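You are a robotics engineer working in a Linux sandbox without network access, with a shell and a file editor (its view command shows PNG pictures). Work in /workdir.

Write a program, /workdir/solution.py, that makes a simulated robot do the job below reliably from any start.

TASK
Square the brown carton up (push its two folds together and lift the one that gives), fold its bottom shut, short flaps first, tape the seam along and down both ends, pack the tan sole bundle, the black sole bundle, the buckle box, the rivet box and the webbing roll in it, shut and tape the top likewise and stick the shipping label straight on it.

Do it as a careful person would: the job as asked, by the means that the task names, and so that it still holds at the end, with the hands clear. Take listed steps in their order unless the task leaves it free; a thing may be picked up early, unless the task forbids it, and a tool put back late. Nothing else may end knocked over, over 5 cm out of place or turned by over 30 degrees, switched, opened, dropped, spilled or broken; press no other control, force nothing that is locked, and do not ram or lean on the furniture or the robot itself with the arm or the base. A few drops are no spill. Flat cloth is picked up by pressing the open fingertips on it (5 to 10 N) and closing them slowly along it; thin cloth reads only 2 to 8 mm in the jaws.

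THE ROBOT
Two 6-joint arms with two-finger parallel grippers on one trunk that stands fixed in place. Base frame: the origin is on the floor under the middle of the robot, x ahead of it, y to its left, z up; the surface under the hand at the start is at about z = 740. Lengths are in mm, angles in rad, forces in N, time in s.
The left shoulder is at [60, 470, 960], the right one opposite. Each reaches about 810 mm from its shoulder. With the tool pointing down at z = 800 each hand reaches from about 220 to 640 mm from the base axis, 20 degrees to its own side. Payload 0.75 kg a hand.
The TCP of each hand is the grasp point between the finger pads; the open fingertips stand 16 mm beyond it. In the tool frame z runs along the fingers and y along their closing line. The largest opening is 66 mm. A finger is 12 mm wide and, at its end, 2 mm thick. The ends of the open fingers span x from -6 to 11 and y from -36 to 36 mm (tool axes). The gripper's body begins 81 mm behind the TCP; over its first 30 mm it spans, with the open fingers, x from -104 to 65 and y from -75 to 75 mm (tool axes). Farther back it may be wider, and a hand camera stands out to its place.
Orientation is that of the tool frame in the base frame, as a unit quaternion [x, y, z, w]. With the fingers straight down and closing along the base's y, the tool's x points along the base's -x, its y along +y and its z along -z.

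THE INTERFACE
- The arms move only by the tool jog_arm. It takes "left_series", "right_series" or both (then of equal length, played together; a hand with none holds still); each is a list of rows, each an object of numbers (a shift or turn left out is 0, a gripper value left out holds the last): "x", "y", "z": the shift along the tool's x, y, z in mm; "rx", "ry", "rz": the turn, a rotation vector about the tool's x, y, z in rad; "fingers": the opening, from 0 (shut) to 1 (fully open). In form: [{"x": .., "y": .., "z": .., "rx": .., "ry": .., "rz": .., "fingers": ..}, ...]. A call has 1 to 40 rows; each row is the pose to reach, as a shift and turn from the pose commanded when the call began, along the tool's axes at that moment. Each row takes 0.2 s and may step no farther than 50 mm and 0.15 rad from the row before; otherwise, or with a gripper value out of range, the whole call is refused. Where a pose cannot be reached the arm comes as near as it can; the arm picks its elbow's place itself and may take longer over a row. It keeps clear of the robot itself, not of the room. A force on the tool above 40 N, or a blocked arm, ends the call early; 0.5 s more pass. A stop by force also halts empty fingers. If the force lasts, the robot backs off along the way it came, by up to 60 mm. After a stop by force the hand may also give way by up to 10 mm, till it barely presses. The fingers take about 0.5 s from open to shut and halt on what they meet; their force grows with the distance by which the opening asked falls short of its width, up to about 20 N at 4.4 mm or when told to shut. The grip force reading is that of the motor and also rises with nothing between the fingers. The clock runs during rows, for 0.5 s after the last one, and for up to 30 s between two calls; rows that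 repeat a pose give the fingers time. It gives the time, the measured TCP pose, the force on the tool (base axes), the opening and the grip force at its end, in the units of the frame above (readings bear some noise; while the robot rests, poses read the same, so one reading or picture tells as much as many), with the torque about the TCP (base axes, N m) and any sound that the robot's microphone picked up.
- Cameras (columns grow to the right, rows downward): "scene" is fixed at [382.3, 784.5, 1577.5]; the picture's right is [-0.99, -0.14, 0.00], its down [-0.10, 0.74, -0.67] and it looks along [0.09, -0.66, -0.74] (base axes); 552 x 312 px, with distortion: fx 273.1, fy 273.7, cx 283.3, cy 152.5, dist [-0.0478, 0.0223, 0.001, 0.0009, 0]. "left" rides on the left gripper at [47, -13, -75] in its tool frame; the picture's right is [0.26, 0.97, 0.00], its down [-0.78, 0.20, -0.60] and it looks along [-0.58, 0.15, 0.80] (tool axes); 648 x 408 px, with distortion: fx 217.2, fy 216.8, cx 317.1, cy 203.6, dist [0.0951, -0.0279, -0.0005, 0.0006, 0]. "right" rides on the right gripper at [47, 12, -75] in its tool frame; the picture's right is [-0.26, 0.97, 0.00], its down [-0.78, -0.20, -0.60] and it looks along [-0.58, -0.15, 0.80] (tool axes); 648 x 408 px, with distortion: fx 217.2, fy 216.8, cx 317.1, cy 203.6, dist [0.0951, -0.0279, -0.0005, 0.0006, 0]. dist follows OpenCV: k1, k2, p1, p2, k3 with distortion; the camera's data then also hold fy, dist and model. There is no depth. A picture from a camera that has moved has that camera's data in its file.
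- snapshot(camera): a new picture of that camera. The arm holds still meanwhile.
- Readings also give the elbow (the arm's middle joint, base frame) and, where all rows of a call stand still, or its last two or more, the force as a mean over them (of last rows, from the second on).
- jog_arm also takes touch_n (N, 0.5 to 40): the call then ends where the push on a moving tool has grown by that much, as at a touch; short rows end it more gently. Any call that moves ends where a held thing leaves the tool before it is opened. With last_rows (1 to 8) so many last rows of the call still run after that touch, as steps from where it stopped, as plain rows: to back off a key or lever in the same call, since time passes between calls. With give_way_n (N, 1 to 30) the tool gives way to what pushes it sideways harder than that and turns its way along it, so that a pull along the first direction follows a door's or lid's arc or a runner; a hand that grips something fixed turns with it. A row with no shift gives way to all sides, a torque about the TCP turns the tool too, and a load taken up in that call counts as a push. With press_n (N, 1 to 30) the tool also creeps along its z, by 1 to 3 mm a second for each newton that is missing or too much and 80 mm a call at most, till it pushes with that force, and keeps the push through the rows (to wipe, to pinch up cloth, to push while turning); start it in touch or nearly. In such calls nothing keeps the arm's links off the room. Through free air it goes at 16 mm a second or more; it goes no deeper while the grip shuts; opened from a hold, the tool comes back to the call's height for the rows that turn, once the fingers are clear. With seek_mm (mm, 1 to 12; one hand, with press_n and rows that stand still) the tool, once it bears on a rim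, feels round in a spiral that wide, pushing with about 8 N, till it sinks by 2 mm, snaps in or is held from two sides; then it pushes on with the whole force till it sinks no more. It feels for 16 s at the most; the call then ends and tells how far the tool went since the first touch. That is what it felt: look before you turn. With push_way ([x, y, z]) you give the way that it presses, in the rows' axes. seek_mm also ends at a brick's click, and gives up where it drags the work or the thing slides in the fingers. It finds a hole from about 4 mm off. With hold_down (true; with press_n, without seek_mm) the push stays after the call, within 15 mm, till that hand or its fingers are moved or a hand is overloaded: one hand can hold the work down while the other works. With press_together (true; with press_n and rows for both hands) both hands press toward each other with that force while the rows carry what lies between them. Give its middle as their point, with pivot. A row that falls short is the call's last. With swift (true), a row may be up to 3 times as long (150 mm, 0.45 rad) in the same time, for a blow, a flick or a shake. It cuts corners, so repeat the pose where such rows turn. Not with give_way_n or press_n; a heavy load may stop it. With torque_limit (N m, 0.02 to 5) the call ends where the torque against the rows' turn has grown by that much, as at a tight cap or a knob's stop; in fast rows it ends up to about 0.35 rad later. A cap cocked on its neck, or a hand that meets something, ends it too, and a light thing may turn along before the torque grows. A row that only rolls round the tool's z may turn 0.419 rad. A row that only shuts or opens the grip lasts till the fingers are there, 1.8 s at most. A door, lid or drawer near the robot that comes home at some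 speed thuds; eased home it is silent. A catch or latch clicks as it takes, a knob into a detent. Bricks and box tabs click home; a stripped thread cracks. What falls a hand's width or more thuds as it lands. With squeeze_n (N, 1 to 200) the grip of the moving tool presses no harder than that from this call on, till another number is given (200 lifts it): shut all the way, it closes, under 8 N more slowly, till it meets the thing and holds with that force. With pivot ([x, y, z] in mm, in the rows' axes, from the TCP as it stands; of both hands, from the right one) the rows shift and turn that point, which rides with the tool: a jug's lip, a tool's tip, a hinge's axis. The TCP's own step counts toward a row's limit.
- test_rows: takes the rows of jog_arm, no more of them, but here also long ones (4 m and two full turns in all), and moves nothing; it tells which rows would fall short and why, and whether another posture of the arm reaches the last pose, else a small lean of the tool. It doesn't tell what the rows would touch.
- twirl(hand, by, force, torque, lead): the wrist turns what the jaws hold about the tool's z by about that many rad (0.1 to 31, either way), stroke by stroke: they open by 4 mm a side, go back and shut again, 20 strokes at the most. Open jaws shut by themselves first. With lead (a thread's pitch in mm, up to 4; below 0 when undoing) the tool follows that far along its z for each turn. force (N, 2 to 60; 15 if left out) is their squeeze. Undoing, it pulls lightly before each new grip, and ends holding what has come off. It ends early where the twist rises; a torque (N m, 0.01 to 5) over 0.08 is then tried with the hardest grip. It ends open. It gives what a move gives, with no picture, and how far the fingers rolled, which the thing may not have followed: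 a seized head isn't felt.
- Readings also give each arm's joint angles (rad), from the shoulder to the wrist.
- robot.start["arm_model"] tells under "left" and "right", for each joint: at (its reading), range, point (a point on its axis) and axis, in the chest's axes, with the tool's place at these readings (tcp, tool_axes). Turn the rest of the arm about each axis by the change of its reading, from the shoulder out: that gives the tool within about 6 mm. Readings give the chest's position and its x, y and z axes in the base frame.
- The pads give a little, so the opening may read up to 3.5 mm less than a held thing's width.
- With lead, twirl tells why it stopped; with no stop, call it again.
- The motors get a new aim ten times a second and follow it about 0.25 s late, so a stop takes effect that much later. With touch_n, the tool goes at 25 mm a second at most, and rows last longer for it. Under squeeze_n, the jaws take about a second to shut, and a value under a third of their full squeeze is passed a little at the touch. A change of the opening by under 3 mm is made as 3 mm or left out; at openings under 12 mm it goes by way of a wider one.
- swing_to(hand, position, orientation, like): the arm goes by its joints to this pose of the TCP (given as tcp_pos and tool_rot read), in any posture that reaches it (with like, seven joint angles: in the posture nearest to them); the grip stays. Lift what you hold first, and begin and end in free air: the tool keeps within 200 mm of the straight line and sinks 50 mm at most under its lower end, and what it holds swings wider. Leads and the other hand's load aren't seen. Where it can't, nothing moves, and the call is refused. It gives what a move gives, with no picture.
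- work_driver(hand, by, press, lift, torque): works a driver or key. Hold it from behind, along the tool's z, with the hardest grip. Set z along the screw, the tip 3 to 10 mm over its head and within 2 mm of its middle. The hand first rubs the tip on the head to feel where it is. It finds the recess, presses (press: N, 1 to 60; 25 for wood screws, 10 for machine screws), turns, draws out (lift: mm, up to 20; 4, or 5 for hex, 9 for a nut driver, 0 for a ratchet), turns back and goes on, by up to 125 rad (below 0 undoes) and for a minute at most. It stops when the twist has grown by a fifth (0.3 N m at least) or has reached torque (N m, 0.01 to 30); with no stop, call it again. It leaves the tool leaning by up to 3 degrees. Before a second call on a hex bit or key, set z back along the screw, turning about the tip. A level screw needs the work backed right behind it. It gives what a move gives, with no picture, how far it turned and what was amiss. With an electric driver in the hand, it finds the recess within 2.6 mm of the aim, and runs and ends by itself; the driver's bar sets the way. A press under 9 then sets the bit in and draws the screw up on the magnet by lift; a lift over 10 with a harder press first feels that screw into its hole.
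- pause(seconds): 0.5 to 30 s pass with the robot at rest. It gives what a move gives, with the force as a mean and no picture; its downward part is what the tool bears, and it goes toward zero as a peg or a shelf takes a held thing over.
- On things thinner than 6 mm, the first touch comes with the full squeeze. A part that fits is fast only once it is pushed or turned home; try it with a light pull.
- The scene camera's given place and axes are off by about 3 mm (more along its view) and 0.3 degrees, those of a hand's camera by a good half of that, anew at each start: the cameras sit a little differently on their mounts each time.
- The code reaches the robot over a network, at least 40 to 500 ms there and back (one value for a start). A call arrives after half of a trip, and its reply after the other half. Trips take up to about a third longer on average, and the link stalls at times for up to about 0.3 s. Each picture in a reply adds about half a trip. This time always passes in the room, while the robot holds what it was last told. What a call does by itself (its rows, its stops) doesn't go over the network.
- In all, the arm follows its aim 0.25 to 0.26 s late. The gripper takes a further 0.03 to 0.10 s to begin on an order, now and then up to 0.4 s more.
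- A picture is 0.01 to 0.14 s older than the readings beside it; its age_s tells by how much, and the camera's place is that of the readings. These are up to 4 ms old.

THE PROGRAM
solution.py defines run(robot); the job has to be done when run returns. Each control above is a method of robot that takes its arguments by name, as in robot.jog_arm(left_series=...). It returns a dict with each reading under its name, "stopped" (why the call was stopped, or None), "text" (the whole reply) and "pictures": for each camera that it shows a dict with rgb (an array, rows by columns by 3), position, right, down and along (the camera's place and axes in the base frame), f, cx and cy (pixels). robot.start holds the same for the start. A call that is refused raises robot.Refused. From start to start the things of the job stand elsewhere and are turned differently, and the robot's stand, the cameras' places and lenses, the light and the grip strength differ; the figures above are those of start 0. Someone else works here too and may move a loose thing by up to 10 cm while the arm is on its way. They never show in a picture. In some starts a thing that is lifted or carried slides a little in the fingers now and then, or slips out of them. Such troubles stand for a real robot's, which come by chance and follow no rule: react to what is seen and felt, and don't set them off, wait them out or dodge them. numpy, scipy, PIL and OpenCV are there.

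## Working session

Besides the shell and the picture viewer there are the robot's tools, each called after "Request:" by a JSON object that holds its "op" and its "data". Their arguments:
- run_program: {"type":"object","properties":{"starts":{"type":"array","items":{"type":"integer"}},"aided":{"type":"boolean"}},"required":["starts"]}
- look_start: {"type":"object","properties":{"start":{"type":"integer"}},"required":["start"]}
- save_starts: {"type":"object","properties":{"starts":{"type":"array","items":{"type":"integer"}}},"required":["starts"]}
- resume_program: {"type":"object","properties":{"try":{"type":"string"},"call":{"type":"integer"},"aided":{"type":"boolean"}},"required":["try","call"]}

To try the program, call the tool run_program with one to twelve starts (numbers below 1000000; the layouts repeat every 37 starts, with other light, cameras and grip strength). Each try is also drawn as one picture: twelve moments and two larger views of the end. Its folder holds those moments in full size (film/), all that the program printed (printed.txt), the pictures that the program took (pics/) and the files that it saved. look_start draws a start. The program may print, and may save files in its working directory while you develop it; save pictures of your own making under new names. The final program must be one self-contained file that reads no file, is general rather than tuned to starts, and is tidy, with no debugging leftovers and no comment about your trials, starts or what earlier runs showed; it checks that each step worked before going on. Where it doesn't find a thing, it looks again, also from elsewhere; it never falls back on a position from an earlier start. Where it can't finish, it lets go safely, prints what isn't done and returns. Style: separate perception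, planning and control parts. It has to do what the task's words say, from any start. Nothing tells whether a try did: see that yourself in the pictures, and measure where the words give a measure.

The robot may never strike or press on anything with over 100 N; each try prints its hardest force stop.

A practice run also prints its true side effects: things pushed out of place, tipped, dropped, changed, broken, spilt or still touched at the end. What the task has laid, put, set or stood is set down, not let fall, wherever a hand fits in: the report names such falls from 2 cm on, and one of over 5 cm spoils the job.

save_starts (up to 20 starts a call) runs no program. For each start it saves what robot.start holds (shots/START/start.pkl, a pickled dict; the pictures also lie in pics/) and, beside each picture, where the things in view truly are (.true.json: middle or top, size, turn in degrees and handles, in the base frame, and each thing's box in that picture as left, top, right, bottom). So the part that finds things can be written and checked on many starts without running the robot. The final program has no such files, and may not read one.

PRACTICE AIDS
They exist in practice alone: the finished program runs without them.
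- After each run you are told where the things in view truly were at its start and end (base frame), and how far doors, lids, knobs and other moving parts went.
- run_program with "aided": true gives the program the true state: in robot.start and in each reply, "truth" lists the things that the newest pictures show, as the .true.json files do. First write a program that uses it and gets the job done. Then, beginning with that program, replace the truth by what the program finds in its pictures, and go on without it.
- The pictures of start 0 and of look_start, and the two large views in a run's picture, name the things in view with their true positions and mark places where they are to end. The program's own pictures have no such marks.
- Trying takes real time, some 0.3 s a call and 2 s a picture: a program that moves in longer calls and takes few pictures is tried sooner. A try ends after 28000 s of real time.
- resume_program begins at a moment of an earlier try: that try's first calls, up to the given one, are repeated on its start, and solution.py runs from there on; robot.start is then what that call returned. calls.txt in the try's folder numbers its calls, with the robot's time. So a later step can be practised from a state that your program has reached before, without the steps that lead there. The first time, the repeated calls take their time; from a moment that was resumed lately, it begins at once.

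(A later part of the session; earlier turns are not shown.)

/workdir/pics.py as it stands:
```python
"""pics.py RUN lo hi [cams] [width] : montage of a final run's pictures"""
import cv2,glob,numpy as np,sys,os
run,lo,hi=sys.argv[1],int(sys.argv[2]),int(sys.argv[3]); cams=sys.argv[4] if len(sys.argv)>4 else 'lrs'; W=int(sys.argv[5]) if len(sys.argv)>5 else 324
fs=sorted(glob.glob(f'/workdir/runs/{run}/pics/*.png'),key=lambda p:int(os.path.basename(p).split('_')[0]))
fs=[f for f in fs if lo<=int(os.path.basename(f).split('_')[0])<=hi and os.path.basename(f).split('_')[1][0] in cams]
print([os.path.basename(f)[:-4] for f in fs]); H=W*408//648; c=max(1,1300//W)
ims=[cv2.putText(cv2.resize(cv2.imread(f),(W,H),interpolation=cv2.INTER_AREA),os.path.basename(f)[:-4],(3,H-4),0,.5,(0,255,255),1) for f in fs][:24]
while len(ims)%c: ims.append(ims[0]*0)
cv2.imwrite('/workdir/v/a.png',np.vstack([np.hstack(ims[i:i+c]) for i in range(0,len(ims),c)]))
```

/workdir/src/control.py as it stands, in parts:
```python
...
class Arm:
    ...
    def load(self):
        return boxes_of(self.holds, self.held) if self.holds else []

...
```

View /workdir/v/a.png

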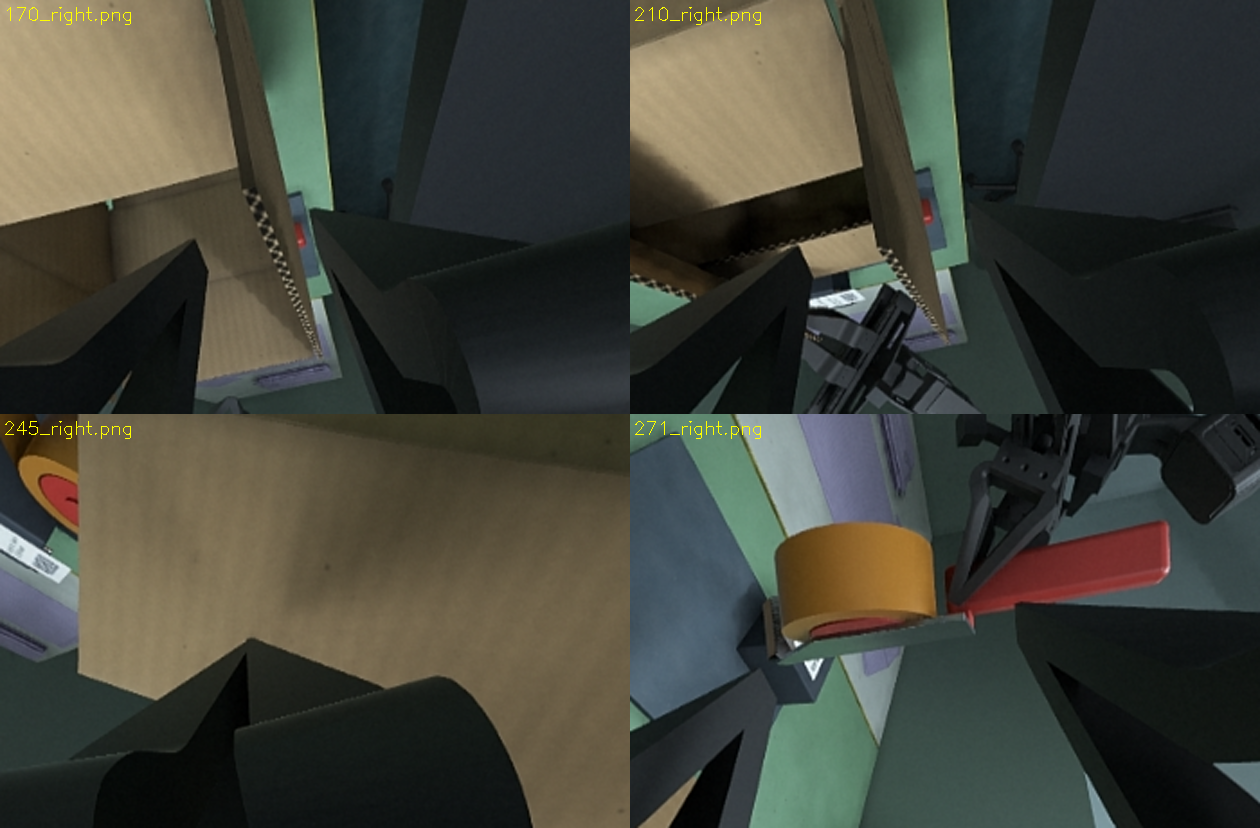

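```bash
cd /workdir && python3 - <<'E'
import cv2,numpy as np
ims=[cv2.putText(cv2.resize(cv2.imread(f'runs/097_start408/pics/{n}_right.png')[30:230,220:520],None,fx=1.44,fy=1.44,interpolation=cv2.INTER_CUBIC),str(n),(3,20),0,.6,(0,255,255),1) for n in (271,638,640)]
cv2.imwrite('v/b.png',np.hstack(ims))
E
python3 pics.py 097_start422 440 500 rs 324
```

```text
['441_right', '442_scene', '446_right', '448_right', '457_right', '458_scene', '465_right', '469_right', '471_right', '473_right', '475_right', '477_right', '479_right', '481_right', '483_right', '485_right', '495_right', '496_scene', '499_right']
```

View /workdir/v/b.png

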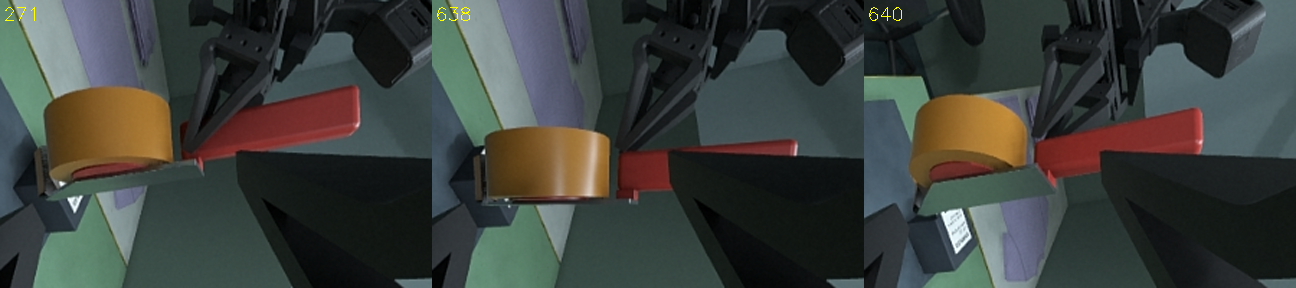

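View /workdir/v/a.png

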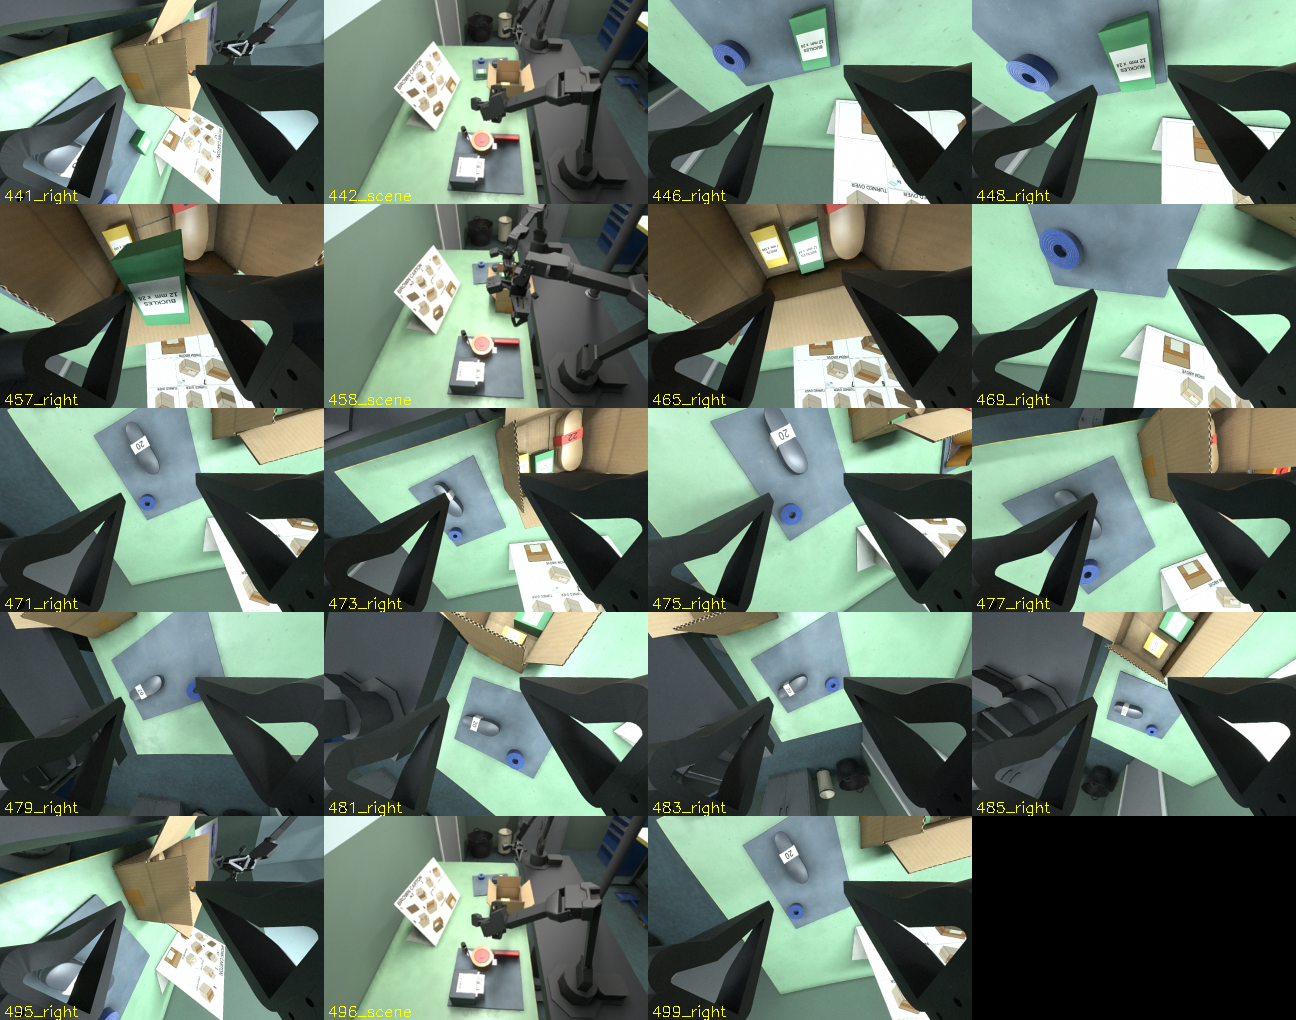

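```bash
cd /workdir && grep -n "^def \|^class \|^[A-Z_, ]* = " src/percept.py | tr '\n' ';' | cut -c1-2600; echo; sed -n '/^# What marks each thing out/,/^def right_way_round/p' src/percept.py | head -230
```

```text
7:TABLE_Z = 740.0;8:TABLE_COLOUR = vec(134, 172, 139);9:CELL = 5.0;10:GRID = np.dstack(np.meshgrid(np.arange(100, 900, CELL), np.arange(-760, 760, CELL), indexing='ij'));11:WORK_AREA = (np.abs(GRID[..., 0] - 490) < 240) & (np.abs(GRID[..., 1]) < 620);12:CUBE = np.array([[x, y, z] for x in (0, 1) for y in (0, 1) for z in (0, 1)], float);13:CUBE_EDGES = [(a, b) for a in range(8) for b in range(a) if np.abs(CUBE[a] - CUBE[b]).sum() == 1];16:def block(T, low, high):;21:def disc(T, radius):;27:def edges_of(solids):;34:def thinned(points, cell):;38:def ramp(value, low, high):;42:def finger_solids(T, width):;52:def hand_solids(T, width):;58:def limb_solids(side, q):;64:class View:;201:COLOURS = {;214:def filled(shown):;222:def along_edges(corners, pairs, share):;226:def fit(views, model, guess, spread, reaches, cameras=None):;268:CARD, LENGTH, WIDTH, HEIGHT, FLAP = 3.5, 220.0, 160.0, 101.0, 80.0;269:WALLS, LONG, SHORT = ('front', 'left', 'back', 'right'), ('front', 'back'), ('right', 'left');272:def wall_frames(shear):;281:def carton_plates(shear, flaps=None):;293:def crease(shear, end, name):;301:def level(x, y, yaw, z=TABLE_Z):;305:def evidence(views, colour, z=TABLE_Z, grid=GRID):;315:def within(middle, size, grid=GRID):;321:def best_rectangle(votes, size, allowed=True, rim=20.0, yaws=range(-90, 90, 4), grid=GRID):;338:FLAT = carton_plates(2.0);339:FLAT_SIZE = (HEIGHT + 2 * FLAP, LENGTH + WIDTH);340:BOARD_SIZES = {'right': (300.0, 240.0), 'left': (340.0, 280.0)};343:def board_solid(side, T, heights=(0, 9)):;348:def slot_depth(views, T):;362:def right_way_round(views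, T):;367:def search_flat(views):;375:def search_board(views, side, votes, allowed):;378:        T = level(*best_rectangle(votes, BOARD_SIZES[side], allowed, yaws=yaws)[0]);385:def search_table(views):;394:GOODS = {'tan sole bundle': (142, 54, 38), 'black sole bundle': (129, 49, 38), 'buckle box': (75, 48, 36),;396:BOARD_Z, GUN_Z, LABEL_Z = 749.0, 778.0, 824.0;397:LABEL_SIZE = (114.0, 76.0);398:BELONGS = {'left': ['gun', 'label'], 'right': list(GOODS)};401:MARKS = {'buckle box': ('green', (0, 0), (75, 48), 36), 'rivet box': ('yellow', (0, 0), (60, 42), 32),;406:def boxes_of(name, T):;418:def looks_of(name, T):;436:def moved_by(T, change):;441:def patch(middle, half, cell):;445:def end_contrast(views, name, T):;462:def search_goods(views, names, middle, taken):;479:def search_gun(views, middle):;486:        T = level(*hub[:2], yaw, GUN_Z) @ shift(107, -60);493:def search_label(views, board):;502:def refine(views, name, T, reaches=(10, 6, 3, 3)):;520:def gun_in_hand(views, T):;537:def search_things(

# What marks each thing out: colour, middle, size on the table and height.  A sole's band lies towards its heel.
MARKS = {'buckle box': ('green', (0, 0), (75, 48), 36), 'rivet box': ('yellow', (0, 0), (60, 42), 32),
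         'webbing roll': ('blue', (0, 0), (54, 54), 25), 'tan sole bundle': ('red', (-17, 0), (22, 47), 38),
         'black sole bundle': ('white', (-15, 0), (22, 43), 38)}


def boxes_of(name, T):
    """Boxes round one of the goods, the label or the gun.

    The frame of the first two lies under their middle, x along their length.  The gun's lies in the middle of its
    roller, x towards its nose, y towards the roll, z along the axles."""
    if name == 'gun':
        return [block(T, (-160, 27, -29), (-54, 95, 29)), block(T, (-141, 8, -29), (-73, 114, 29)),
                block(T, (-54, -14, -29), (12, 45, 29)), block(T, (-296, 21, -17), (-160, 45, 17))]
    length, width, height = (*LABEL_SIZE, 0.1) if name == 'label' else GOODS[name]
    return [block(T, (-length / 2, -width / 2, 0), (length / 2, width / 2, height))]


def looks_of(name, T):
    """The coloured parts of a thing."""
    if name in BOARD_SIZES:
        return [('board', [board_solid(name, T)])]
    if name == 'flat':
        return [('board', [place(T @ shift(y=WIDTH / 2), plate) for plate in FLAT.values()])]
    if name == 'edge':
        return [('table', [block(T, (0, -500, -0.1), (12, 500, 0))])]
    if name == 'gun':
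        return [('red', [disc(T @ shift(-107, 60, 25), 35.7)]), ('red', [block(T, (-293, 23, -16.5), (-166, 43, 16.5))])]
    if name == 'label':
        return [('white', boxes_of(name, T))]
    colour, middle, (length, width), height = MARKS[name]
    if length == width:
        return [(colour, [disc(T @ shift(z=z), width / 2) for z in (2, height)])]
    return [(colour, [block(T @ shift(*middle), (-length / 2, -width / 2, 1), (length / 2, width / 2, height))])]


def moved_by(T, change):
    """A pose shifted and turned on the table."""
    return shift(*change[:2]) @ T @ rz(change[2])


def patch(middle, half, cell):
    return np.dstack(np.meshgrid(*[np.arange(m - half, m + half, cell) for m in middle[:2]], indexing='ij'))


def end_contrast(views, name, T):
    """How much of an edge the pictures show round both ends of a sole."""
    length, width, height = GOODS[name]
    angles = np.arange(-60, 61, 15)
    way = np.column_stack([cos(angles), sin(angles), 0 * angles])
    way = np.concatenate([way, -way])
    rim = way * (0.4 * width) + np.sign(way[:, :1]) * vec(length / 2 - 0.4 * width, 0, 0) + vec(0, 0, height)
    found = []
    for view in views:
        pixels = view.project(place(T, rim[:, None] + way[:, None] * np.arange(-6, 7, 2.0)[:, None]).reshape(-1, 3))[0]
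        pixels = pixels.reshape(len(rim), -1, 2)
        strips = np.dstack([view.sample(image, pixels) for image in (view.light, 4 * view.r, 2 * view.b)])
        steps = np.linalg.norm(strips[:, 2:] - strips[:, :-2], axis=2).max(axis=1)
        found += list(np.minimum(steps, 0.3)[~view.sample(view.hidden, pixels, 1).any(axis=1)])
    return np.mean(found) if found else 0.0


def search_goods(views, names, middle, taken):
    """Rough poses of those of the named goods that show within reach of a place, leaving out the `taken` boxes."""
    grid, found = patch(middle, 290, 2.5), {}
    free = np.ones(grid.shape[:2], bool)
    for box in taken:
        free &= ~within(np.r_[box[:, :2].mean(axis=0), 0], np.ptp(box[:, :2], axis=0), grid)
    for name, (colour, offset, size, height) in MARKS.items():
        if name in names:
            votes = evidence(views, colour, BOARD_Z + height, grid)
            spot, score = best_rectangle(votes, size, free, 10, range(-90, 90, 6) if size[0] != size[1] else (0,), grid)
            if score > 0.3:
                ways = [level(*spot, BOARD_Z) @ rz(turn) @ shift(*np.negative(offset)) for turn in (0, 180)]
                found[name] = max(ways, key=lambda T: end_contrast(views, name, T)) if any(offset) else ways[0]
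                free &= ~within(spot, np.add(size, 24), grid)
    return found


def search_gun(views, middle):
    """The gun's rough pose, from its round hub and its long handle, or None."""
    grid = patch(middle, 330, 4.0)
    hub, score = best_rectangle(evidence(views, 'red', GUN_Z + 25, grid), (62, 62), True, 14, (0, 30, 60), grid)
    votes = evidence(views, 'red', GUN_Z + 14, grid)

    def handle(yaw):
        T = level(*hub[:2], yaw, GUN_Z) @ shift(107, -60)
        return votes[within(np.r_[place(T, (-230, 33, 0))[:2], yaw], (120, 20), grid)].mean(), T

    filled, T = max((handle(yaw) for yaw in range(-180, 180, 3)), key=lambda found: found[0])
    return T if min(score, filled) > 0.2 else None


def search_label(views, board):
    """The label's rough pose on its feeder, x pointing away from the robot, or None."""
    middle = np.r_[board[:2, 3], heading(board)]
    grid = patch(middle, 220, 4.0)
    votes = cv2.morphologyEx(evidence(views, 'white', LABEL_Z, grid), cv2.MORPH_CLOSE, np.ones((7, 7)))
    spot, score = best_rectangle(votes, LABEL_SIZE, within(middle, BOARD_SIZES['left'], grid), 12, range(-90, 90, 3), grid)
    return level(*spot, LABEL_Z) if score > 0.3 else None


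def refine(views, name, T, reaches=(10, 6, 3, 3)):
    """The pose of one of the goods, the gun or the label near a guess, or None if it is not there.

    The gun or a box that has moved lengthwise still fits along its sides, so that fit is begun from several places."""
    def fitted(lit, along):
        start = T @ shift(along)
        change, tally = fit(lit, lambda change: looks_of(name, moved_by(start, change)), np.zeros(3), vec(8, 8, 6), reaches)
        return tally[..., 1].sum() * (0.85 if along else 1), tally.sum(axis=0), moved_by(start, change)

    alongs = (0, 10, -10, 20, -20) if name == 'gun' or name.endswith('box') else (0,)
    for lit in (views, [view.brightened() for view in views]):
        _, tally, found = max((fitted(lit, along) for along in alongs), key=lambda tried: tried[0])
        (looked, agreed), (first_looked, first_agreed) = tally.sum(axis=0), tally[0]
        if agreed >= max(6, 0.3 * looked) and first_agreed >= 0.2 * first_looked:
            return found
    return None


def gun_in_hand(views, T):
    """The pose of the held gun, which may have slid or twisted between the fingers, or None if it is not near T."""
    def slid(start, p):
        return T @ shift(start[0] + p[0] - 175, 0, p[1]) @ ry(start[1] + p[2]) @ shift(175)

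    def model(start, p):
        gun = slid(start, p)
        roll = [block(gun @ shift(-107, 60) @ rz(turn), (-53.5, -9.4, -24), (53.5, 9.4, 24)) for turn in range(0, 180, 20)]
        return [('orange', roll), looks_of('gun', gun)[1]]

    fits = [(start, *fit(views, partial(model, start), np.zeros(3), vec(5, 3, 5), (16, 10, 6, 3, 3)))
            for start in product((0, 12, -12, 24, 36), (0, 7, -7))]
    start, p, tally = max(fits, key=lambda found: found[2][..., 1].sum())
    looked, agreed = tally.sum(axis=(0, 1))
    return slid(start, p) @ shift(-3, 0, -3) if agreed >= max(10, 0.27 * looked) else None  # boxes overstate rounded parts


def search_things(views, names, bench, middle):
    """The poses of those of the named things that show within reach of a place."""
    views = [view.without(bench.carton.solids()) for view in views]
    found = search_goods(views, names, middle, bench.things(*names))
    if 'gun' in names:
        found['gun'] = search_gun(views, middle)
    if 'label' in names:
        found['label'] = search_label(views, bench.boards['left'])
    found = {name: refine(views, name, bench.grounded(name, T)) for name, T in found.items() if T is not None}
    return {name: T for name, T in found.items() if T is not None}


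class Eyes:
    """Makes views out of pictures, allowing for the errors of the arms and the cameras.

    Each camera's errors begin with its mount's shift and turn; a hand's go on with its arm's joints and stand."""

    HAND_SPREAD = vec(1.6, 1.6, 1.6, 0.2, 0.2, 0.2, 0.8, 0.45, 0.4, 2.5, 1.4, 3.5, 4.0, 4.0, 2.5, 0.25, 0.25)
    SPREADS = {'left': HAND_SPREAD, 'right': HAND_SPREAD, 'scene': vec(3.0, 3.0, 5.0, 0.35, 0.35, 0.35)}
    JOINTS, ROLL, STAND = slice(6, 12), 11, slice(12, 17)

    def __init__(self, arms):
        self.arms = arms
        self.errors = {camera: 0 * spread for camera, spread in self.SPREADS.items()}
        self.balances = {}

    def view(self, camera, picture):
        view = View(picture, self.balances.get(camera))
        view.camera, view.mount = camera, view.pose
        if camera in SIDE:
            arm = self.arms[camera]
            hand = forward(camera, arm.q, stand(camera))
            view.hide(finger_solids(hand, arm.width))
            view.joints, view.mount = arm.q.copy(), inv(hand) @ view.pose
        view.pose = self.true_pose(view, self.errors[camera])
        for side, arm in self.arms.items():
            if side != camera:
                view.hide(hand_solids(arm.pose, arm.width) + limb_solids(side, arm.q + arm.offset))
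        return view

    def true_pose(self, view, error):
        mount = view.mount @ nudge(np.r_[error[:3], np.radians(error[3:6])])
        if view.camera not in SIDE:
            return mount
        return forward(view.camera, view.joints + np.radians(error[self.JOINTS]), stand(view.camera, error[self.STAND])) @ mount

    def find_rolls(self, views):
        """Find the roll error of each wrist that makes all views agree best about where the table shows."""
        def votes(view):
            view.pose = self.true_pose(view, self.errors[view.camera])
            return evidence([view], 'table')[WORK_AREA]

        fixed = 2 * sum(votes(view) for view in views if view.camera == 'scene')
        for side in SIDE:
            def agreement(roll):
                self.errors[side][self.ROLL] = roll
                own = [votes(view) for view in views if view.camera == side]
                return np.sum((fixed + sum(own)) ** 2 - sum(v ** 2 for v in own))
            agreement(max(np.arange(-12, 12.1, 1.5), key=agreement))

    def calibrate(self, views, things, reaches):
        """Fit the errors together with the poses of some things; returns those poses."""
        ends = np.cumsum([len(spread) for spread in self.SPREADS.values()])

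        def errors(p):
            return dict(zip(self.SPREADS, np.split(p, ends)))

        def poses(p):
            return {name: moved_by(T, change) for (name, T), change in zip(things.items(), p[ends[-1]:].reshape(-1, 3))}

        p, tally = fit(views, lambda p: [part for name, T in poses(p).items() for part in looks_of(name, T)],
                       np.r_[np.concatenate(list(self.errors.values())), np.zeros(3 * len(things))],
                       np.r_[np.concatenate(list(self.SPREADS.values())), [20, 20, 6] * len(things)], reaches,
                       lambda p: [self.true_pose(view, errors(p)[view.camera]) for view in views])
        for side in SIDE:
            looked, agreed = tally[[view.camera == side for view in views]].sum(axis=(0, 1))
            if agreed < max(120, 0.35 * looked):
                raise Trouble(f'the {side} camera does not agree with the other ones')
        self.errors = errors(p)
        for camera in self.errors:
            self.balances[camera] = np.median([view.balance for view in views if view.camera == camera], axis=0)
        return poses(p)


def tube_middle(shear):
    return vec(0, -WIDTH / 2 * cos(shear), CARD + WIDTH / 2 * sin(shear))


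class Carton:
    """The carton standing on the table, on its open lower flaps or on its shut ones.

    The yaw is the heading of its long walls towards the left end; `flaps` are the angles of the upper flaps."""
```

```bash
cd /workdir && sed -n '/^class View/,/^def filled/p' src/percept.py | sed -n '1,70p'; sed -n '/^COLOURS/,/^CARD,/p' src/percept.py; sed -n '/^def evidence/,/^FLAT = /p' src/percept.py; sed -n '/^def lies_in/,/^def /p' src/percept.py; cat t43.py; python3 pics.py 097_start422 28 46 r 432; python3 - <<'E'
import cv2,numpy as np,glob,os
a=cv2.imread('/workdir/v/a.png')
fs=[f for f in sorted(glob.glob('/workdir/runs/097_start422/pics/*_right.png')) if 405<int(os.path.basename(f)[:3])<440]
print([os.path.basename(f) for f in fs])
ims=[cv2.putText(cv2.resize(cv2.imread(f),(432,272),interpolation=cv2.INTER_AREA),os.path.basename(f)[:-4],(3,268),0,.5,(0,255,255),1) for f in fs][-6:]
while len(ims)%3: ims.append(ims[0]*0)
cv2.imwrite('/workdir/v/a.png',np.vstack([a]+[np.hstack(ims[i:i+3]) for i in range(0,len(ims),3)]))
E
```

```text
class View:
    """A picture, its camera, and how strongly each pixel shows each colour."""

    def __init__(self, picture, balance=None):
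        self.pose = frame(np.column_stack([picture[k] for k in ('right', 'down', 'along')]), picture['position'])
        self.lens = np.array([[picture['f'], 0, picture['cx']], [0, picture['fy'], picture['cy']], [0, 0, 1]])
        self.dist = np.array(picture['dist'], float)
        self.rgb = picture['rgb'].astype(np.float32)
        self.shape = self.rgb.shape[:2]
        self.hidden = np.zeros(self.shape, np.uint8)
        self.balance = self.table_balance() if balance is None else balance
        self.rgb *= self.balance.astype(np.float32)
        soft = np.log(cv2.GaussianBlur(self.rgb, (0, 0), 0.7) + 6)
        self.r, self.b, self.light = soft[..., 0] - soft[..., 1], soft[..., 2] - soft[..., 1], soft[..., 1]
        self.maps = {}

    def table_balance(self):
        """Channel gains that give the green table top its usual colour."""
        colours = self.from_above(self.rgb)[0][WORK_AREA]
        red, green, blue = colours.T
        table = (green > 1.1 * red) & (green > 1.08 * blue) & (green < 1.5 * red) & (green > 60)
        return TABLE_COLOUR / np.median(colours[table], axis=0) if table.sum() > 200 else np.ones(3)

    def colour(self, name):
        if name not in self.maps:
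            shown = COLOURS[name](self.r, self.b, self.light).astype(np.float32)
            self.maps[name] = filled(shown) if name in ('green', 'yellow') else shown
        return self.maps[name]

    def project(self, points, pose=None):
        """Pixels of points, and which of them lie within the lens's field."""
        local = place(inv(self.pose if pose is None else pose), points)
        x, y = (local[:, :2] / np.maximum(local[:, 2:], 1.0)).T
        radius = np.hypot(x, y)
        ahead = (local[:, 2] > 5) & (radius < 1.85)
        r2 = np.minimum(radius, 1.85) ** 2
        k1, k2, p1, p2, k3 = self.dist
        gain = 1 + r2 * (k1 + r2 * (k2 + r2 * k3))
        u = x * gain + ahead * (2 * p1 * x * y + p2 * (r2 + 2 * x * x))
        v = y * gain + ahead * (p1 * (r2 + 2 * y * y) + 2 * p2 * x * y)
        return np.column_stack([u, v]) * self.lens.diagonal()[:2] + self.lens[:2, 2], ahead

    def rays(self, pixels):
        flat = cv2.undistortPointsIter(np.array(pixels, float).reshape(-1, 1, 2), self.lens, self.dist, None, None,
                                       (cv2.TERM_CRITERIA_COUNT, 25, 0))[:, 0]
        return np.column_stack([flat, np.ones(len(flat))]) @ self.pose[:3, :3].T

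    def at_height(self, pixels, z):
        rays = self.rays(pixels)
        return self.pose[:3, 3] + rays * ((z - self.pose[2, 3]) / np.minimum(rays[:, 2], -1e-3))[:, None]

    def sample(self, image, pixels, outside=0):
        """Interpolated image values at a two-dimensional array of pixels."""
        pixels = np.clip(pixels, -50, 2000).astype(np.float32)
        return cv2.remap(image, pixels[..., 0], pixels[..., 1], cv2.INTER_LINEAR, borderValue=outside)

    def from_above(self, image, z=TABLE_Z, grid=GRID):
        """An image resampled on a level grid, and where that grid is seen."""
        pixels, ahead = self.project(np.dstack([grid, np.full(grid.shape[:2], z)]).reshape(-1, 3))
        pixels = np.where(ahead[:, None], pixels, -50).reshape(grid.shape)
        return self.sample(image, pixels), self.sample(self.hidden, pixels, 1) == 0

    def paint(self, image, solid, value):
        """Fill the outline of a convex solid."""
        pairs = CUBE_EDGES if len(solid) == 8 else [(a, b) for a in range(len(solid)) for b in range(a)]
        a, b = solid[np.array(pairs).T]
        points = (a + (b - a) * np.linspace(0, 1, 7)[:, None, None]).reshape(-1, 3)
        points = points[place(inv(self.pose), points)[:, 2] > 5]
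        if len(points) > 2:
            pixels = np.clip(self.project(points)[0], -3000, 3000)
COLOURS = {
    'card': lambda r, b, light: ramp(r - b, 0.16, 0.3) * ramp(r, -0.06, 0.03) * ramp(r, 0.55, 0.42),
    'board': lambda r, b, light: 1 - ramp(np.minimum(-r, -b), 0.04, 0.13),
    'table': lambda r, b, light: ramp(np.minimum(-r, -b), 0.04, 0.13),
    'red': lambda r, b, light: ramp(r, 0.26, 0.4) * ramp(r + b, 0.0, 0.15),
    'orange': lambda r, b, light: ramp(b, -0.42, -0.58) * ramp(r, 0.12, 0.22),
    'green': lambda r, b, light: ramp(r, -0.34, -0.44) * ramp(b, -0.1, -0.2),
    'yellow': lambda r, b, light: ramp(b, -0.4, -0.55) * ramp(r, 0.26, 0.18) * ramp(r, -0.25, -0.15) * ramp(light, 3.7, 4.1),
    'blue': lambda r, b, light: ramp(b, 0.14, 0.28),
    'white': lambda r, b, light: ramp(light, 4.95, 5.25) * ramp(np.abs(r) + np.abs(b), 0.22, 0.14),
}


def filled(shown):
    """A box's colour with the hole closed that its sticker leaves."""
    grown, hulls = cv2.dilate((shown > 0.4).astype(np.uint8), np.ones((5, 5))), np.zeros(shown.shape, np.uint8)
    for contour in cv2.findContours(grown, cv2.RETR_EXTERNAL, cv2.CHAIN_APPROX_SIMPLE)[0]:
        cv2.fillConvexPoly(hulls, cv2.convexHull(contour), 1)
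    return np.maximum(shown, cv2.erode(hulls, np.ones((7, 7))))


def along_edges(corners, pairs, share):
    return corners[pairs[:, 0]] + (corners[pairs[:, 1]] - corners[pairs[:, 0]]) * share[:, None]


def fit(views, model, guess, spread, reaches, cameras=None):
    """Adjust parameters until the model's outlines lie on the colour steps in the views.

    `model(p)` lists (colour, boxes); `cameras(p)`, if given, lists the views' poses.  The parameters are
    expected within `spread` of zero.  Returns them and, for each view and part, how many outline points were looked at and how many agree."""
    p = np.array(guess, float)
    for reach in reaches:
        parts, marks = model(p), []
        for v, view in enumerate(views):
            view.pose = cameras(p)[v] if cameras else view.pose
            for k, (colour, solids) in enumerate(parts):
                pairs, share, normal = view.outline(solids)
                if len(pairs):
                    pixels = view.project(along_edges(np.concatenate(solids), pairs, share))[0]
                    found, clear = view.find_steps(colour, pixels, normal, reach)
                    marks.append((v, k, len(pairs), pairs[clear], share[clear], normal[clear], found[clear]))

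        def misses(p):
            corners = [np.concatenate(solids) for _, solids in model(p)]
            poses = cameras(p) if cameras else [None] * len(views)
            return [((views[v].project(along_edges(corners[k], pairs, share), poses[v])[0] - found) * normal).sum(axis=1)
                    for v, k, _, pairs, share, normal, found in marks] + [np.zeros(0)]

        for _ in range(2):
            miss = np.concatenate(misses(p))
            slopes = np.column_stack([(np.concatenate(misses(p + d)) - miss) * 100 for d in np.diag(spread) / 100])
            move, scale = np.zeros(len(p)), max(0.7, reach / 6)
            for _ in range(8):
                weight = 0.2 / (1 + ((miss + slopes @ move) / scale) ** 2) ** 2 / scale ** 2
                move = -np.linalg.solve(slopes.T @ (slopes * weight[:, None]) + np.eye(len(p)),
                                        slopes.T @ (weight * miss) + p / spread)
            p = p + move * spread
    tally = np.zeros((len(views), len(parts), 2))
    for (v, k, count, *_), miss in zip(marks, misses(p)):
        tally[v, k] = count, (np.abs(miss) < 2).sum()
    for v, view in enumerate(views):
        view.pose = cameras(p)[v] if cameras else view.pose
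    return p, tally


# The carton's frame: origin under the middle of its front wall's outside; x from the bottom to the top
# opening, y along that wall towards the fold it shares with the left wall, z into the tube.
CARD, LENGTH, WIDTH, HEIGHT, FLAP = 3.5, 220.0, 160.0, 101.0, 80.0
def evidence(views, colour, z=TABLE_Z, grid=GRID):
    """On a level grid: towards 1 where the views show the colour, towards -1 where not, 0 where unseen."""
    votes, count = np.zeros(grid.shape[:2]), np.zeros(grid.shape[:2])
    for view in views:
        value, seen = view.from_above(view.colour(colour), z, grid)
        votes += (2 * value - 1) * seen
        count += seen
    return (votes / (count + 0.3)).astype(np.float32)


def within(middle, size, grid=GRID):
    """The grid cells inside a rectangle."""
    local = (grid - middle[:2]) @ rz(middle[2])[:2, :2]
    return np.all(np.abs(local) < np.asarray(size) / 2, axis=-1)


def best_rectangle(votes, size, allowed=True, rim=20.0, yaws=range(-90, 90, 4), grid=GRID):
    """The place (x, y, yaw) where a rectangle is best filled and its rim is not, and a score up to 1."""
    cell = grid[1, 0, 0] - grid[0, 0, 0]
    half = np.array(size) / 2
    span = np.ceil((np.linalg.norm(half) + rim) / cell)
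    x, y = np.mgrid[-span:span + 1, -span:span + 1] * cell
    best = (-1.0, None)
    for yaw in yaws:
        beyond = np.maximum(np.abs(x * cos(yaw) + y * sin(yaw)) - half[0], np.abs(y * cos(yaw) - x * sin(yaw)) - half[1])
        inside, outside = beyond < 0, (beyond >= 0) & (beyond < rim)
        kernel = (inside / inside.sum() - outside / outside.sum()).astype(np.float32) / 2
        score = np.where(allowed, cv2.filter2D(votes, -1, kernel, borderType=cv2.BORDER_CONSTANT), -1)
        at = np.unravel_index(score.argmax(), score.shape)
        best = max(best, (float(score[at]), np.r_[grid[at], yaw]), key=lambda found: found[0])
    return best[1], best[0]


FLAT = carton_plates(2.0)
def lies_in(view, carton, name):
    """Whether the colour of one of the goods shows inside the open carton."""
    colour, _, size, height = MARKS[name]
    inside = np.dstack(np.meshgrid(np.arange(-104, 105, 3.0), np.arange(-75, 76, 3.0), 0, indexing='ij'))
    votes = evidence([view], colour, TABLE_Z + 20 + height, place(carton.rim, inside)[..., :2])
    return 9 * np.sum(votes > 0.2) > 0.12 * np.prod(size)


def card_share(view, carton):
from vlib import *
import json, glob
from t25 import at
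def pic(f):
    j=json.load(open(f[:-4]+'.json')); j['rgb']=cv2.imread(f)[:,:,::-1].copy(); return j
def replay(run, dev):
    lg=pickle.load(open(f'runs/{dev}/log.pkl','rb'))
    st=lg[0]['reply']
    mount={}
    for e in lg:
        for c,p in e['reply'].get('cams',{}).items():
            if c in SIDE and c not in mount and 'left_joint angles' in e['reply']:
                mount[c]=inv(forward(c,np.delete(e['reply'][c+'_joint angles'],2),stand(c)))@frame(np.column_stack([p[k] for k in ('right','down','along')]),p['position'])
    files=sorted(glob.glob(f'runs/{run}/pics/*.png'),key=lambda f:int(os.path.basename(f).split('_')[0]))[3:]
    for s in SIDE: STANDS[s]=stand(s)
    class R:
        start=st; Refused=Exception; k=0
    g=Rig(R)
    def qof(f):
        c=f.split('_')[-1][:-4]; p=pic(f); T=frame(np.column_stack([p[k] for k in ('right','down','along')]),p['position'])@inv(mount[c])
        u,_,vt=np.linalg.svd(T[:3,:3]); T[:3,:3]=u@vt
        old=STANDS[c]; STANDS[c]=stand(c); q=posture(c,T); STANDS[c]=old; return q
    def look(camera):
        f=files[R.k]; assert camera in f,(camera,f)
        for s in SIDE:
            near=[x for x in files[max(0,R.k-(s=='left' and camera!='left')-(camera=='scene')):R.k+2] if s in x]
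            if near: g.arms[s].q=qof(f if s==camera else near[0]); g.arms[s].width=66
        R.k+=1; return g.eyes.view(camera,pic(f))
    g.look=look; g.move=lambda *a,**k:None; g.travel=lambda *a,**k:None
    import vlib; vlib.g=g; vlib.look_for=lambda rig,name: print("missing",name)
    survey(g); return g
if __name__=='__main__':
    run,dev=sys.argv[1:3]
    g2=at(dev,'s1'); e2={k:v.copy() for k,v in g2.eyes.errors.items()}
    g=replay(run,dev)
    np.set_printoptions(precision=2,suppress=True,linewidth=200)
    for c in e2: print(c,'\n',g.eyes.errors[c],'\n',e2[c])
    print({n:np.r_[T[:3,3],heading(T)].round() for n,T in g.bench.places.items()})
    c=Carton(385,19,50)
    for st in ((-150,-43,0),(0,14,10),(90,14,35),(126,-36,77)):
        T=c.rim@gun_at(*st); q=inverse('left',T@GUN_GRIP)[0]
        A,B=(forward('left',q+np.radians(e['left'][Eyes.JOINTS]),stand('left',e['left'][Eyes.STAND]))@inv(GUN_GRIP) for e in (g.eyes.errors,e2))
        print(st,(A-B)[:3,3]@c.rim[:3,:3],np.degrees(as_six(inv(B)@A)[3:]))
['036_right', '038_right', '041_right', '043_right', '045_right']
['408_right.png', '416_right.png', '421_right.png', '427_right.png']
```

View /workdir/v/a.png

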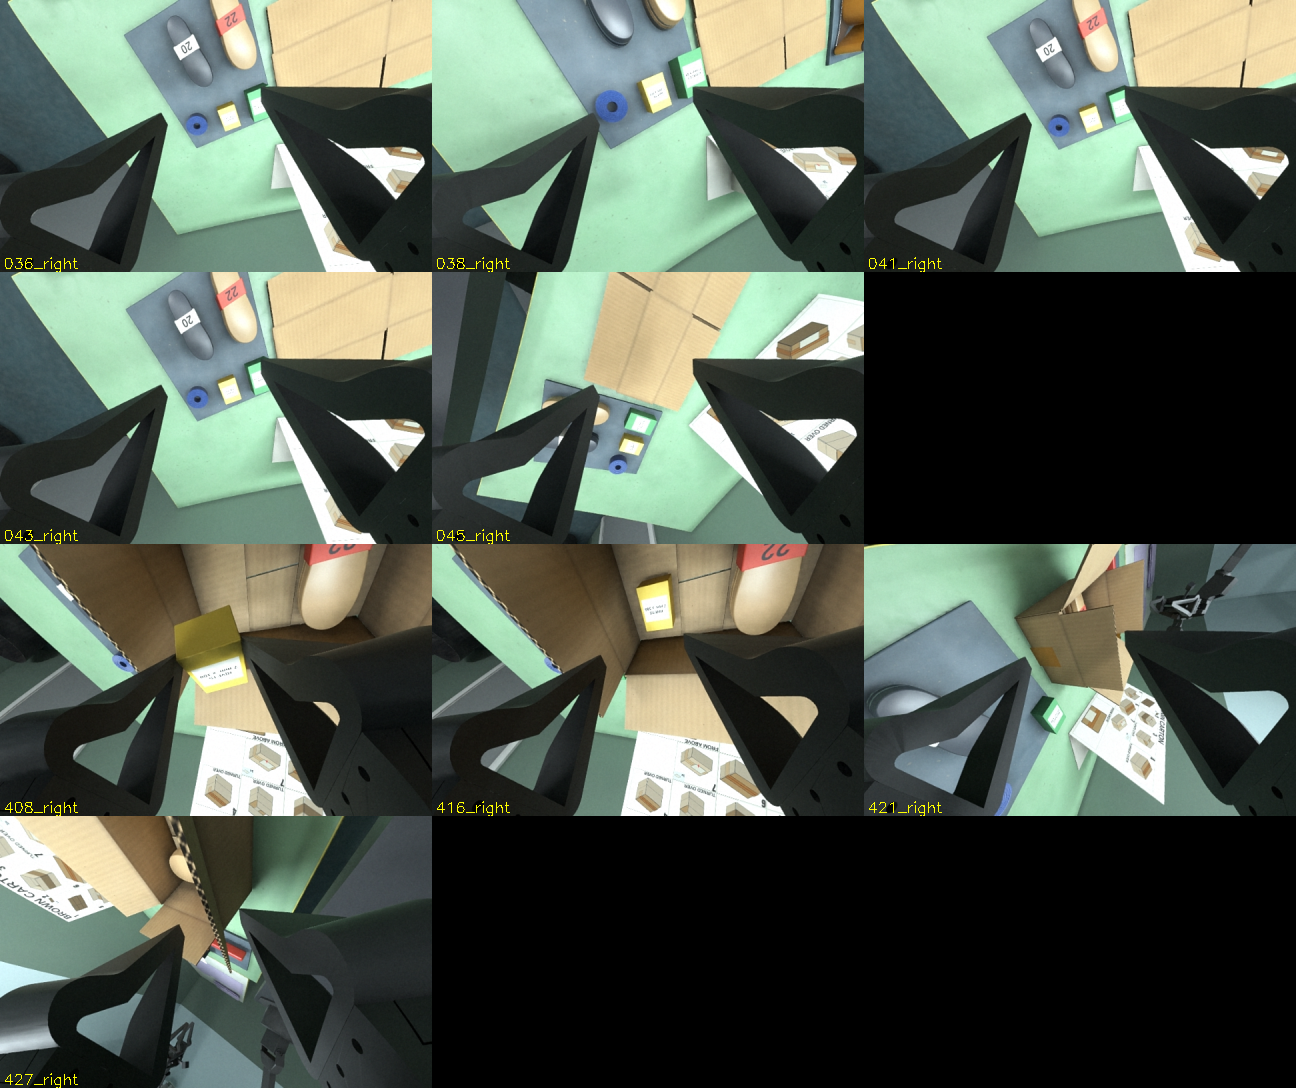

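```bash
cd /workdir && ls runs | sed 's/_start.*//' | sort | uniq -c | awk '$1>2{printf "%s:%s ",$2,$1}'; echo; grep -l "left hand): the held thing left\|gun has slipped\|gun has twisted" runs/*/printed.txt | tr '\n' ' '; echo; for r in 085_start215 086_start212; do echo == $r; grep -n "held thing\|MOVED red\|INHAND gun\|Trouble" runs/$r/log.txt | cut -c1-190 | head -12; done; python3 - <<'E'
import pickle
L=pickle.load(open('layouts.pkl','rb')); print(type(L),len(L)); k=list(L)[0] if isinstance(L,dict) else 0; print(str(L[k])[:600])
E
cat t25.py | head -30; ls shots | wc -l; sed -n '/^class Bench/,/^def /p' src/plan.py
```

```text
016:3 072:8 073:3 074:6 077:4 081:6 082:6 083:8 084:8 085:12 086:12 090:12 091:12 096:12 097:12 
runs/083_start129/printed.txt runs/085_start207/printed.txt runs/085_start215/printed.txt runs/085_start218/printed.txt runs/086_start212/printed.txt runs/086_start232/printed.txt runs/091_start309/printed.txt runs/097_start408/printed.txt 
== 085_start215
81: 240  422s  9.1m    INHAND gun [-4.  3.  5.] tilt 85 w 21.6
103: 275  486s 10.6m    INHAND gun [-4. -3.  7.] tilt 91 w 21.6
114: 282  498s 10.9m    INHAND gun [ 1.  0. 10.] tilt 91 w 21.8
117: 287  513s 11.2m    INHAND gun [11.  4.  7.] tilt 15 w 21.6
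204: 447  759s 15.4m    !! stopped in row 4 (right hand): the held thing left the tool; the commanded pose is now the measured one
205: 447  759s 15.4m TROUBLE a move was stopped: stopped in row 4 (right hand): the held thing left the tool; the commanded pose is now the measured one ['pack', 'put_in', 'travel', 'follow'
299: 668 1127s 23.3m    INHAND gun [-13.  13. 206.] tilt 75 w 0.0
300: 668 1127s 23.3m    !! stopped in row 26 (left hand): the held thing left the tool; the commanded pose is now the measured one
301: 668 1127s 23.3m TROUBLE a move was stopped: stopped in row 26 (left hand): the held thing left the tool; the commanded pose is now the measured one ['tape_seam', 'pick_up', 'go', 'move'
303: 669 1128s 23.3m    INHAND gun [ -2.   3. 216.] tilt 75 w 0.0
== 086_start212
81: 243  488s  9.0m    INHAND gun [-1. -0.  2.] tilt 84 w 21.6
262: 623 1207s 24.2m    INHAND gun [-44. -65. 238.] tilt 95 w 0.0
263: 623 1207s 24.2m    !! stopped in row 28 (left hand): the held thing left the tool; the commanded pose is now the measured one
264: 623 1207s 24.2m TROUBLE a move was stopped: stopped in row 28 (left hand): the held thing left the tool; the commanded pose is now the measured one ['tape_seam', 'pick_up', 'go', 'move'
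266: 624 1208s 24.2m    INHAND gun [-39. -72. 241.] tilt 96 w 0.0
<class 'dict'> 37
{'right': array([[ 9.86008635e-01,  1.66694247e-01,  0.00000000e+00,
         5.12655749e+02],
       [-1.66694247e-01,  9.86008635e-01,  0.00000000e+00,
        -2.87667476e+02],
       [ 0.00000000e+00,  0.00000000e+00,  1.00000000e+00,
         7.40000000e+02],
       [ 0.00000000e+00,  0.00000000e+00,  0.00000000e+00,
         1.00000000e+00]]), 'tan sole bundle': array([[-9.92546152e-01, -1.21869343e-01,  0.00000000e+00,
         5.65000000e+02],
       [ 1.21869343e-01, -9.92546152e-01,  0.00000000e+00,
        -3.74000000e+02],
       [ 0.00000000e+00,  0.00000000e+00,  1.00000000e+00,

from vlib import *
def at(run,mark):
    m=pickle.load(open(f'runs/{run}/mark_{mark}.pkl','rb')); lg=pickle.load(open(f'runs/{run}/log.pkl','rb'))
    r=[e['reply'] for e in lg if e['n']<=m['n'] and 'left_joint angles' in e['reply']][-1]
    g=Rig(types.SimpleNamespace(start=r)); restore(g,m['state']); spy.truth=m['truth']; return g
if __name__=='__main__':
    g=at('083_start130',545); b=g.bench; c=b.carton; goal=taping_place(b,c); way=[carried(c,goal,s) for s in (1/3,2/3,1)]
    first,grips,angles,w=plan_long_flaps(b,way); print(first,angles,g.arms['right'].offset.round(3))
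    G=grips['right'][0]
    for st,a in [(c,-5),(c,15)]+[(s,15) for s in way]+[(goal,a) for a in (27,40,50,63,36)]:
        T=on_flap(st,'front',G,a); print(a,T[:3,3].round(),[np.degrees(q).round() for q in inverse('right',T)[:2]], round(ease('right',[T],[],2),2))
37
```

```bash
cd /workdir && for r in 083_start129 085_start207 085_start218 086_start232; do echo == $r; grep -h "left hand): the held\|MOVED red\|gun has" runs/$r/log.txt | grep -v '!!' | cut -c1-150 | head -5; done; cat runs/091_start309/printed.txt | cut -c1-120; python3 - <<'E'
import pickle
for r in ('085_start215','086_start212','083_start129','085_start207','085_start218','086_start232'):
    lg=pickle.load(open(f'runs/{r}/log.pkl','rb')); out=[];last=None
    stop=[e['n'] for e in lg if 'left hand): the held' in str(e['reply'].get('stopped'))]
    for e in lg:
        for t in e['reply'].get('truth',[]):
            if t['name']=='red tape gun':
                if last is None: print(r,'first',t['centre'],t['yaw'],t['tilt'],t.get('handles'))
                last=t
                if stop and stop[0]+1<=e['n']<stop[0]+25: out.append((e['n'],t['centre'],t['yaw'],t['tilt'],t.get('handles')))
    print(stop,out[:1],out[-1:])
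E
sed -n '/^class Bench/,/^def /p' src/percept.py src/plan.py
```

```text
== 083_start129
 248  489s  9.4m TROUBLE the gun has twisted in the fingers ['tape_seam', 'check_gun']
== 085_start207
 720 1470s 29.7m TROUBLE a move was stopped: stopped in row 9 (left hand): the held thing left the tool; the commanded pose is now the measured one ['
 865 1803s 37.5m    MOVED red tape gun [ 0. -3. -3.] [525.0, 254.0, 778.0] 1.0 0
== 085_start218
 703 1346s 26.8m TROUBLE the gun has twisted in the fingers ['tape_seam', 'check_gun']
== 086_start232
 768 1333s 29.3m TROUBLE the gun has twisted in the fingers ['tape_seam', 'check_gun']
Trouble: a move was stopped: stopped in row 8 (left hand): the held thing left the tool; the commanded pose is now the m
Trouble: a move was stopped: stopped in row 4 (right hand): the held thing left the tool; the commanded pose is now the 
085_start215 first [454.0, 210.0, 778.0] 0.0 0 [[360.0, 193.0, 778.0]]
[668] [(669, [352.0, 128.0, 790.0], -8.0, 75, [[262.0, 135.0, 762.0]])] [(692, [352.0, 128.0, 790.0], -8.0, 75, [[262.0, 135.0, 762.0]])]
086_start212 first [509.0, 307.0, 778.0] -6.0 0 [[414.0, 299.0, 778.0]]
[623] [(624, [318.0, 254.0, 782.0], -7.0, 96, [[247.0, 266.0, 720.0]])] [(647, [318.0, 254.0, 782.0], -7.0, 96, [[247.0, 266.0, 720.0]])]
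083_start129 first [554.0, 360.0, 778.0] 0.0 0 [[460.0, 343.0, 778.0]]
[] [] []
085_start207 first [503.0, 261.0, 778.0] 0.0 0 [[410.0, 243.0, 778.0]]
[720] [(721, [504.0, 244.0, 778.0], 10.0, 0, [[415.0, 211.0, 778.0]])] [(744, [384.0, 267.0, 1039.0], 93.0, 88, [[398.0, 275.0, 1132.0]])]
085_start218 first [490.0, 360.0, 778.0] 5.0 0 [[398.0, 335.0, 778.0]]
[] [] []
086_start232 first [453.0, 309.0, 778.0] 3.0 0 [[360.0, 287.0, 778.0]]
[] [] []
class Bench:
    """Where the things on the table are.

    `places` has the poses of the loose things that lie about, `taken` those from which things were picked up,
    and `packed` those of the packed goods in the rim's frame."""

    def __init__(self, found):
        self.edge, self.boards = found['edge'], {side: found[side] for side in SIDE}
        self.places = {name: found[name] for name in BELONGS['left'] + BELONGS['right'] if name in found}
        self.packed, self.taken, self.feeder = {}, {}, found.get('label')
        self.carton = self.last_seen = Tube(*place(found['flat'], (0, WIDTH / 2, 0))[:2], heading(found['flat']), 2.0)
        self.views = self.seen_at = None

    def grounded(self, name, T):
        """The pose of one of the goods at the height of what it lies on."""
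        if name not in GOODS:
            return T
        on_board = within(np.r_[self.boards['right'][:2, 3], heading(self.boards['right'])], BOARD_SIZES['right'], T[:2, 3])
        return level(*T[:2, 3], heading(T), BOARD_Z if on_board else TABLE_Z)

    def things(self, *without):
        """Boxes round the goods, the gun, the label and its feeder, but for the named ones."""
        poses = {**self.places, **{name: self.carton.rim @ T for name, T in self.packed.items()}}
        found = [box for name, T in poses.items() if name not in without for box in boxes_of(name, T)]
        feeder = self.places.get('label', self.feeder)
        return found if feeder is None else found + [block(feeder, (-34, -61, -76), (88, 61, -3))]

    def obstacles(self, *without):
        """Boxes round everything but the named things and flaps."""
        middle = (self.boards['left'][1, 3] + self.boards['right'][1, 3]) / 2
        found = [block(self.edge, (0, -800, -100), (800, 800, 0)), block(np.eye(4), (-400, -800, 0), (184, 800, 838)),
                 block(self.edge @ shift(488, middle - 10) @ ry(36), (0, -225, 0), (60, 225, 335))]
        found += [board_solid(side, T) for side, T in self.boards.items()]
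        return found + self.things(*without) + ([] if 'carton' in without else self.carton.solids(without))


# ======================================================================
# Planning: clearances and hand poses
# ======================================================================

def skin(solid, spacing):
```

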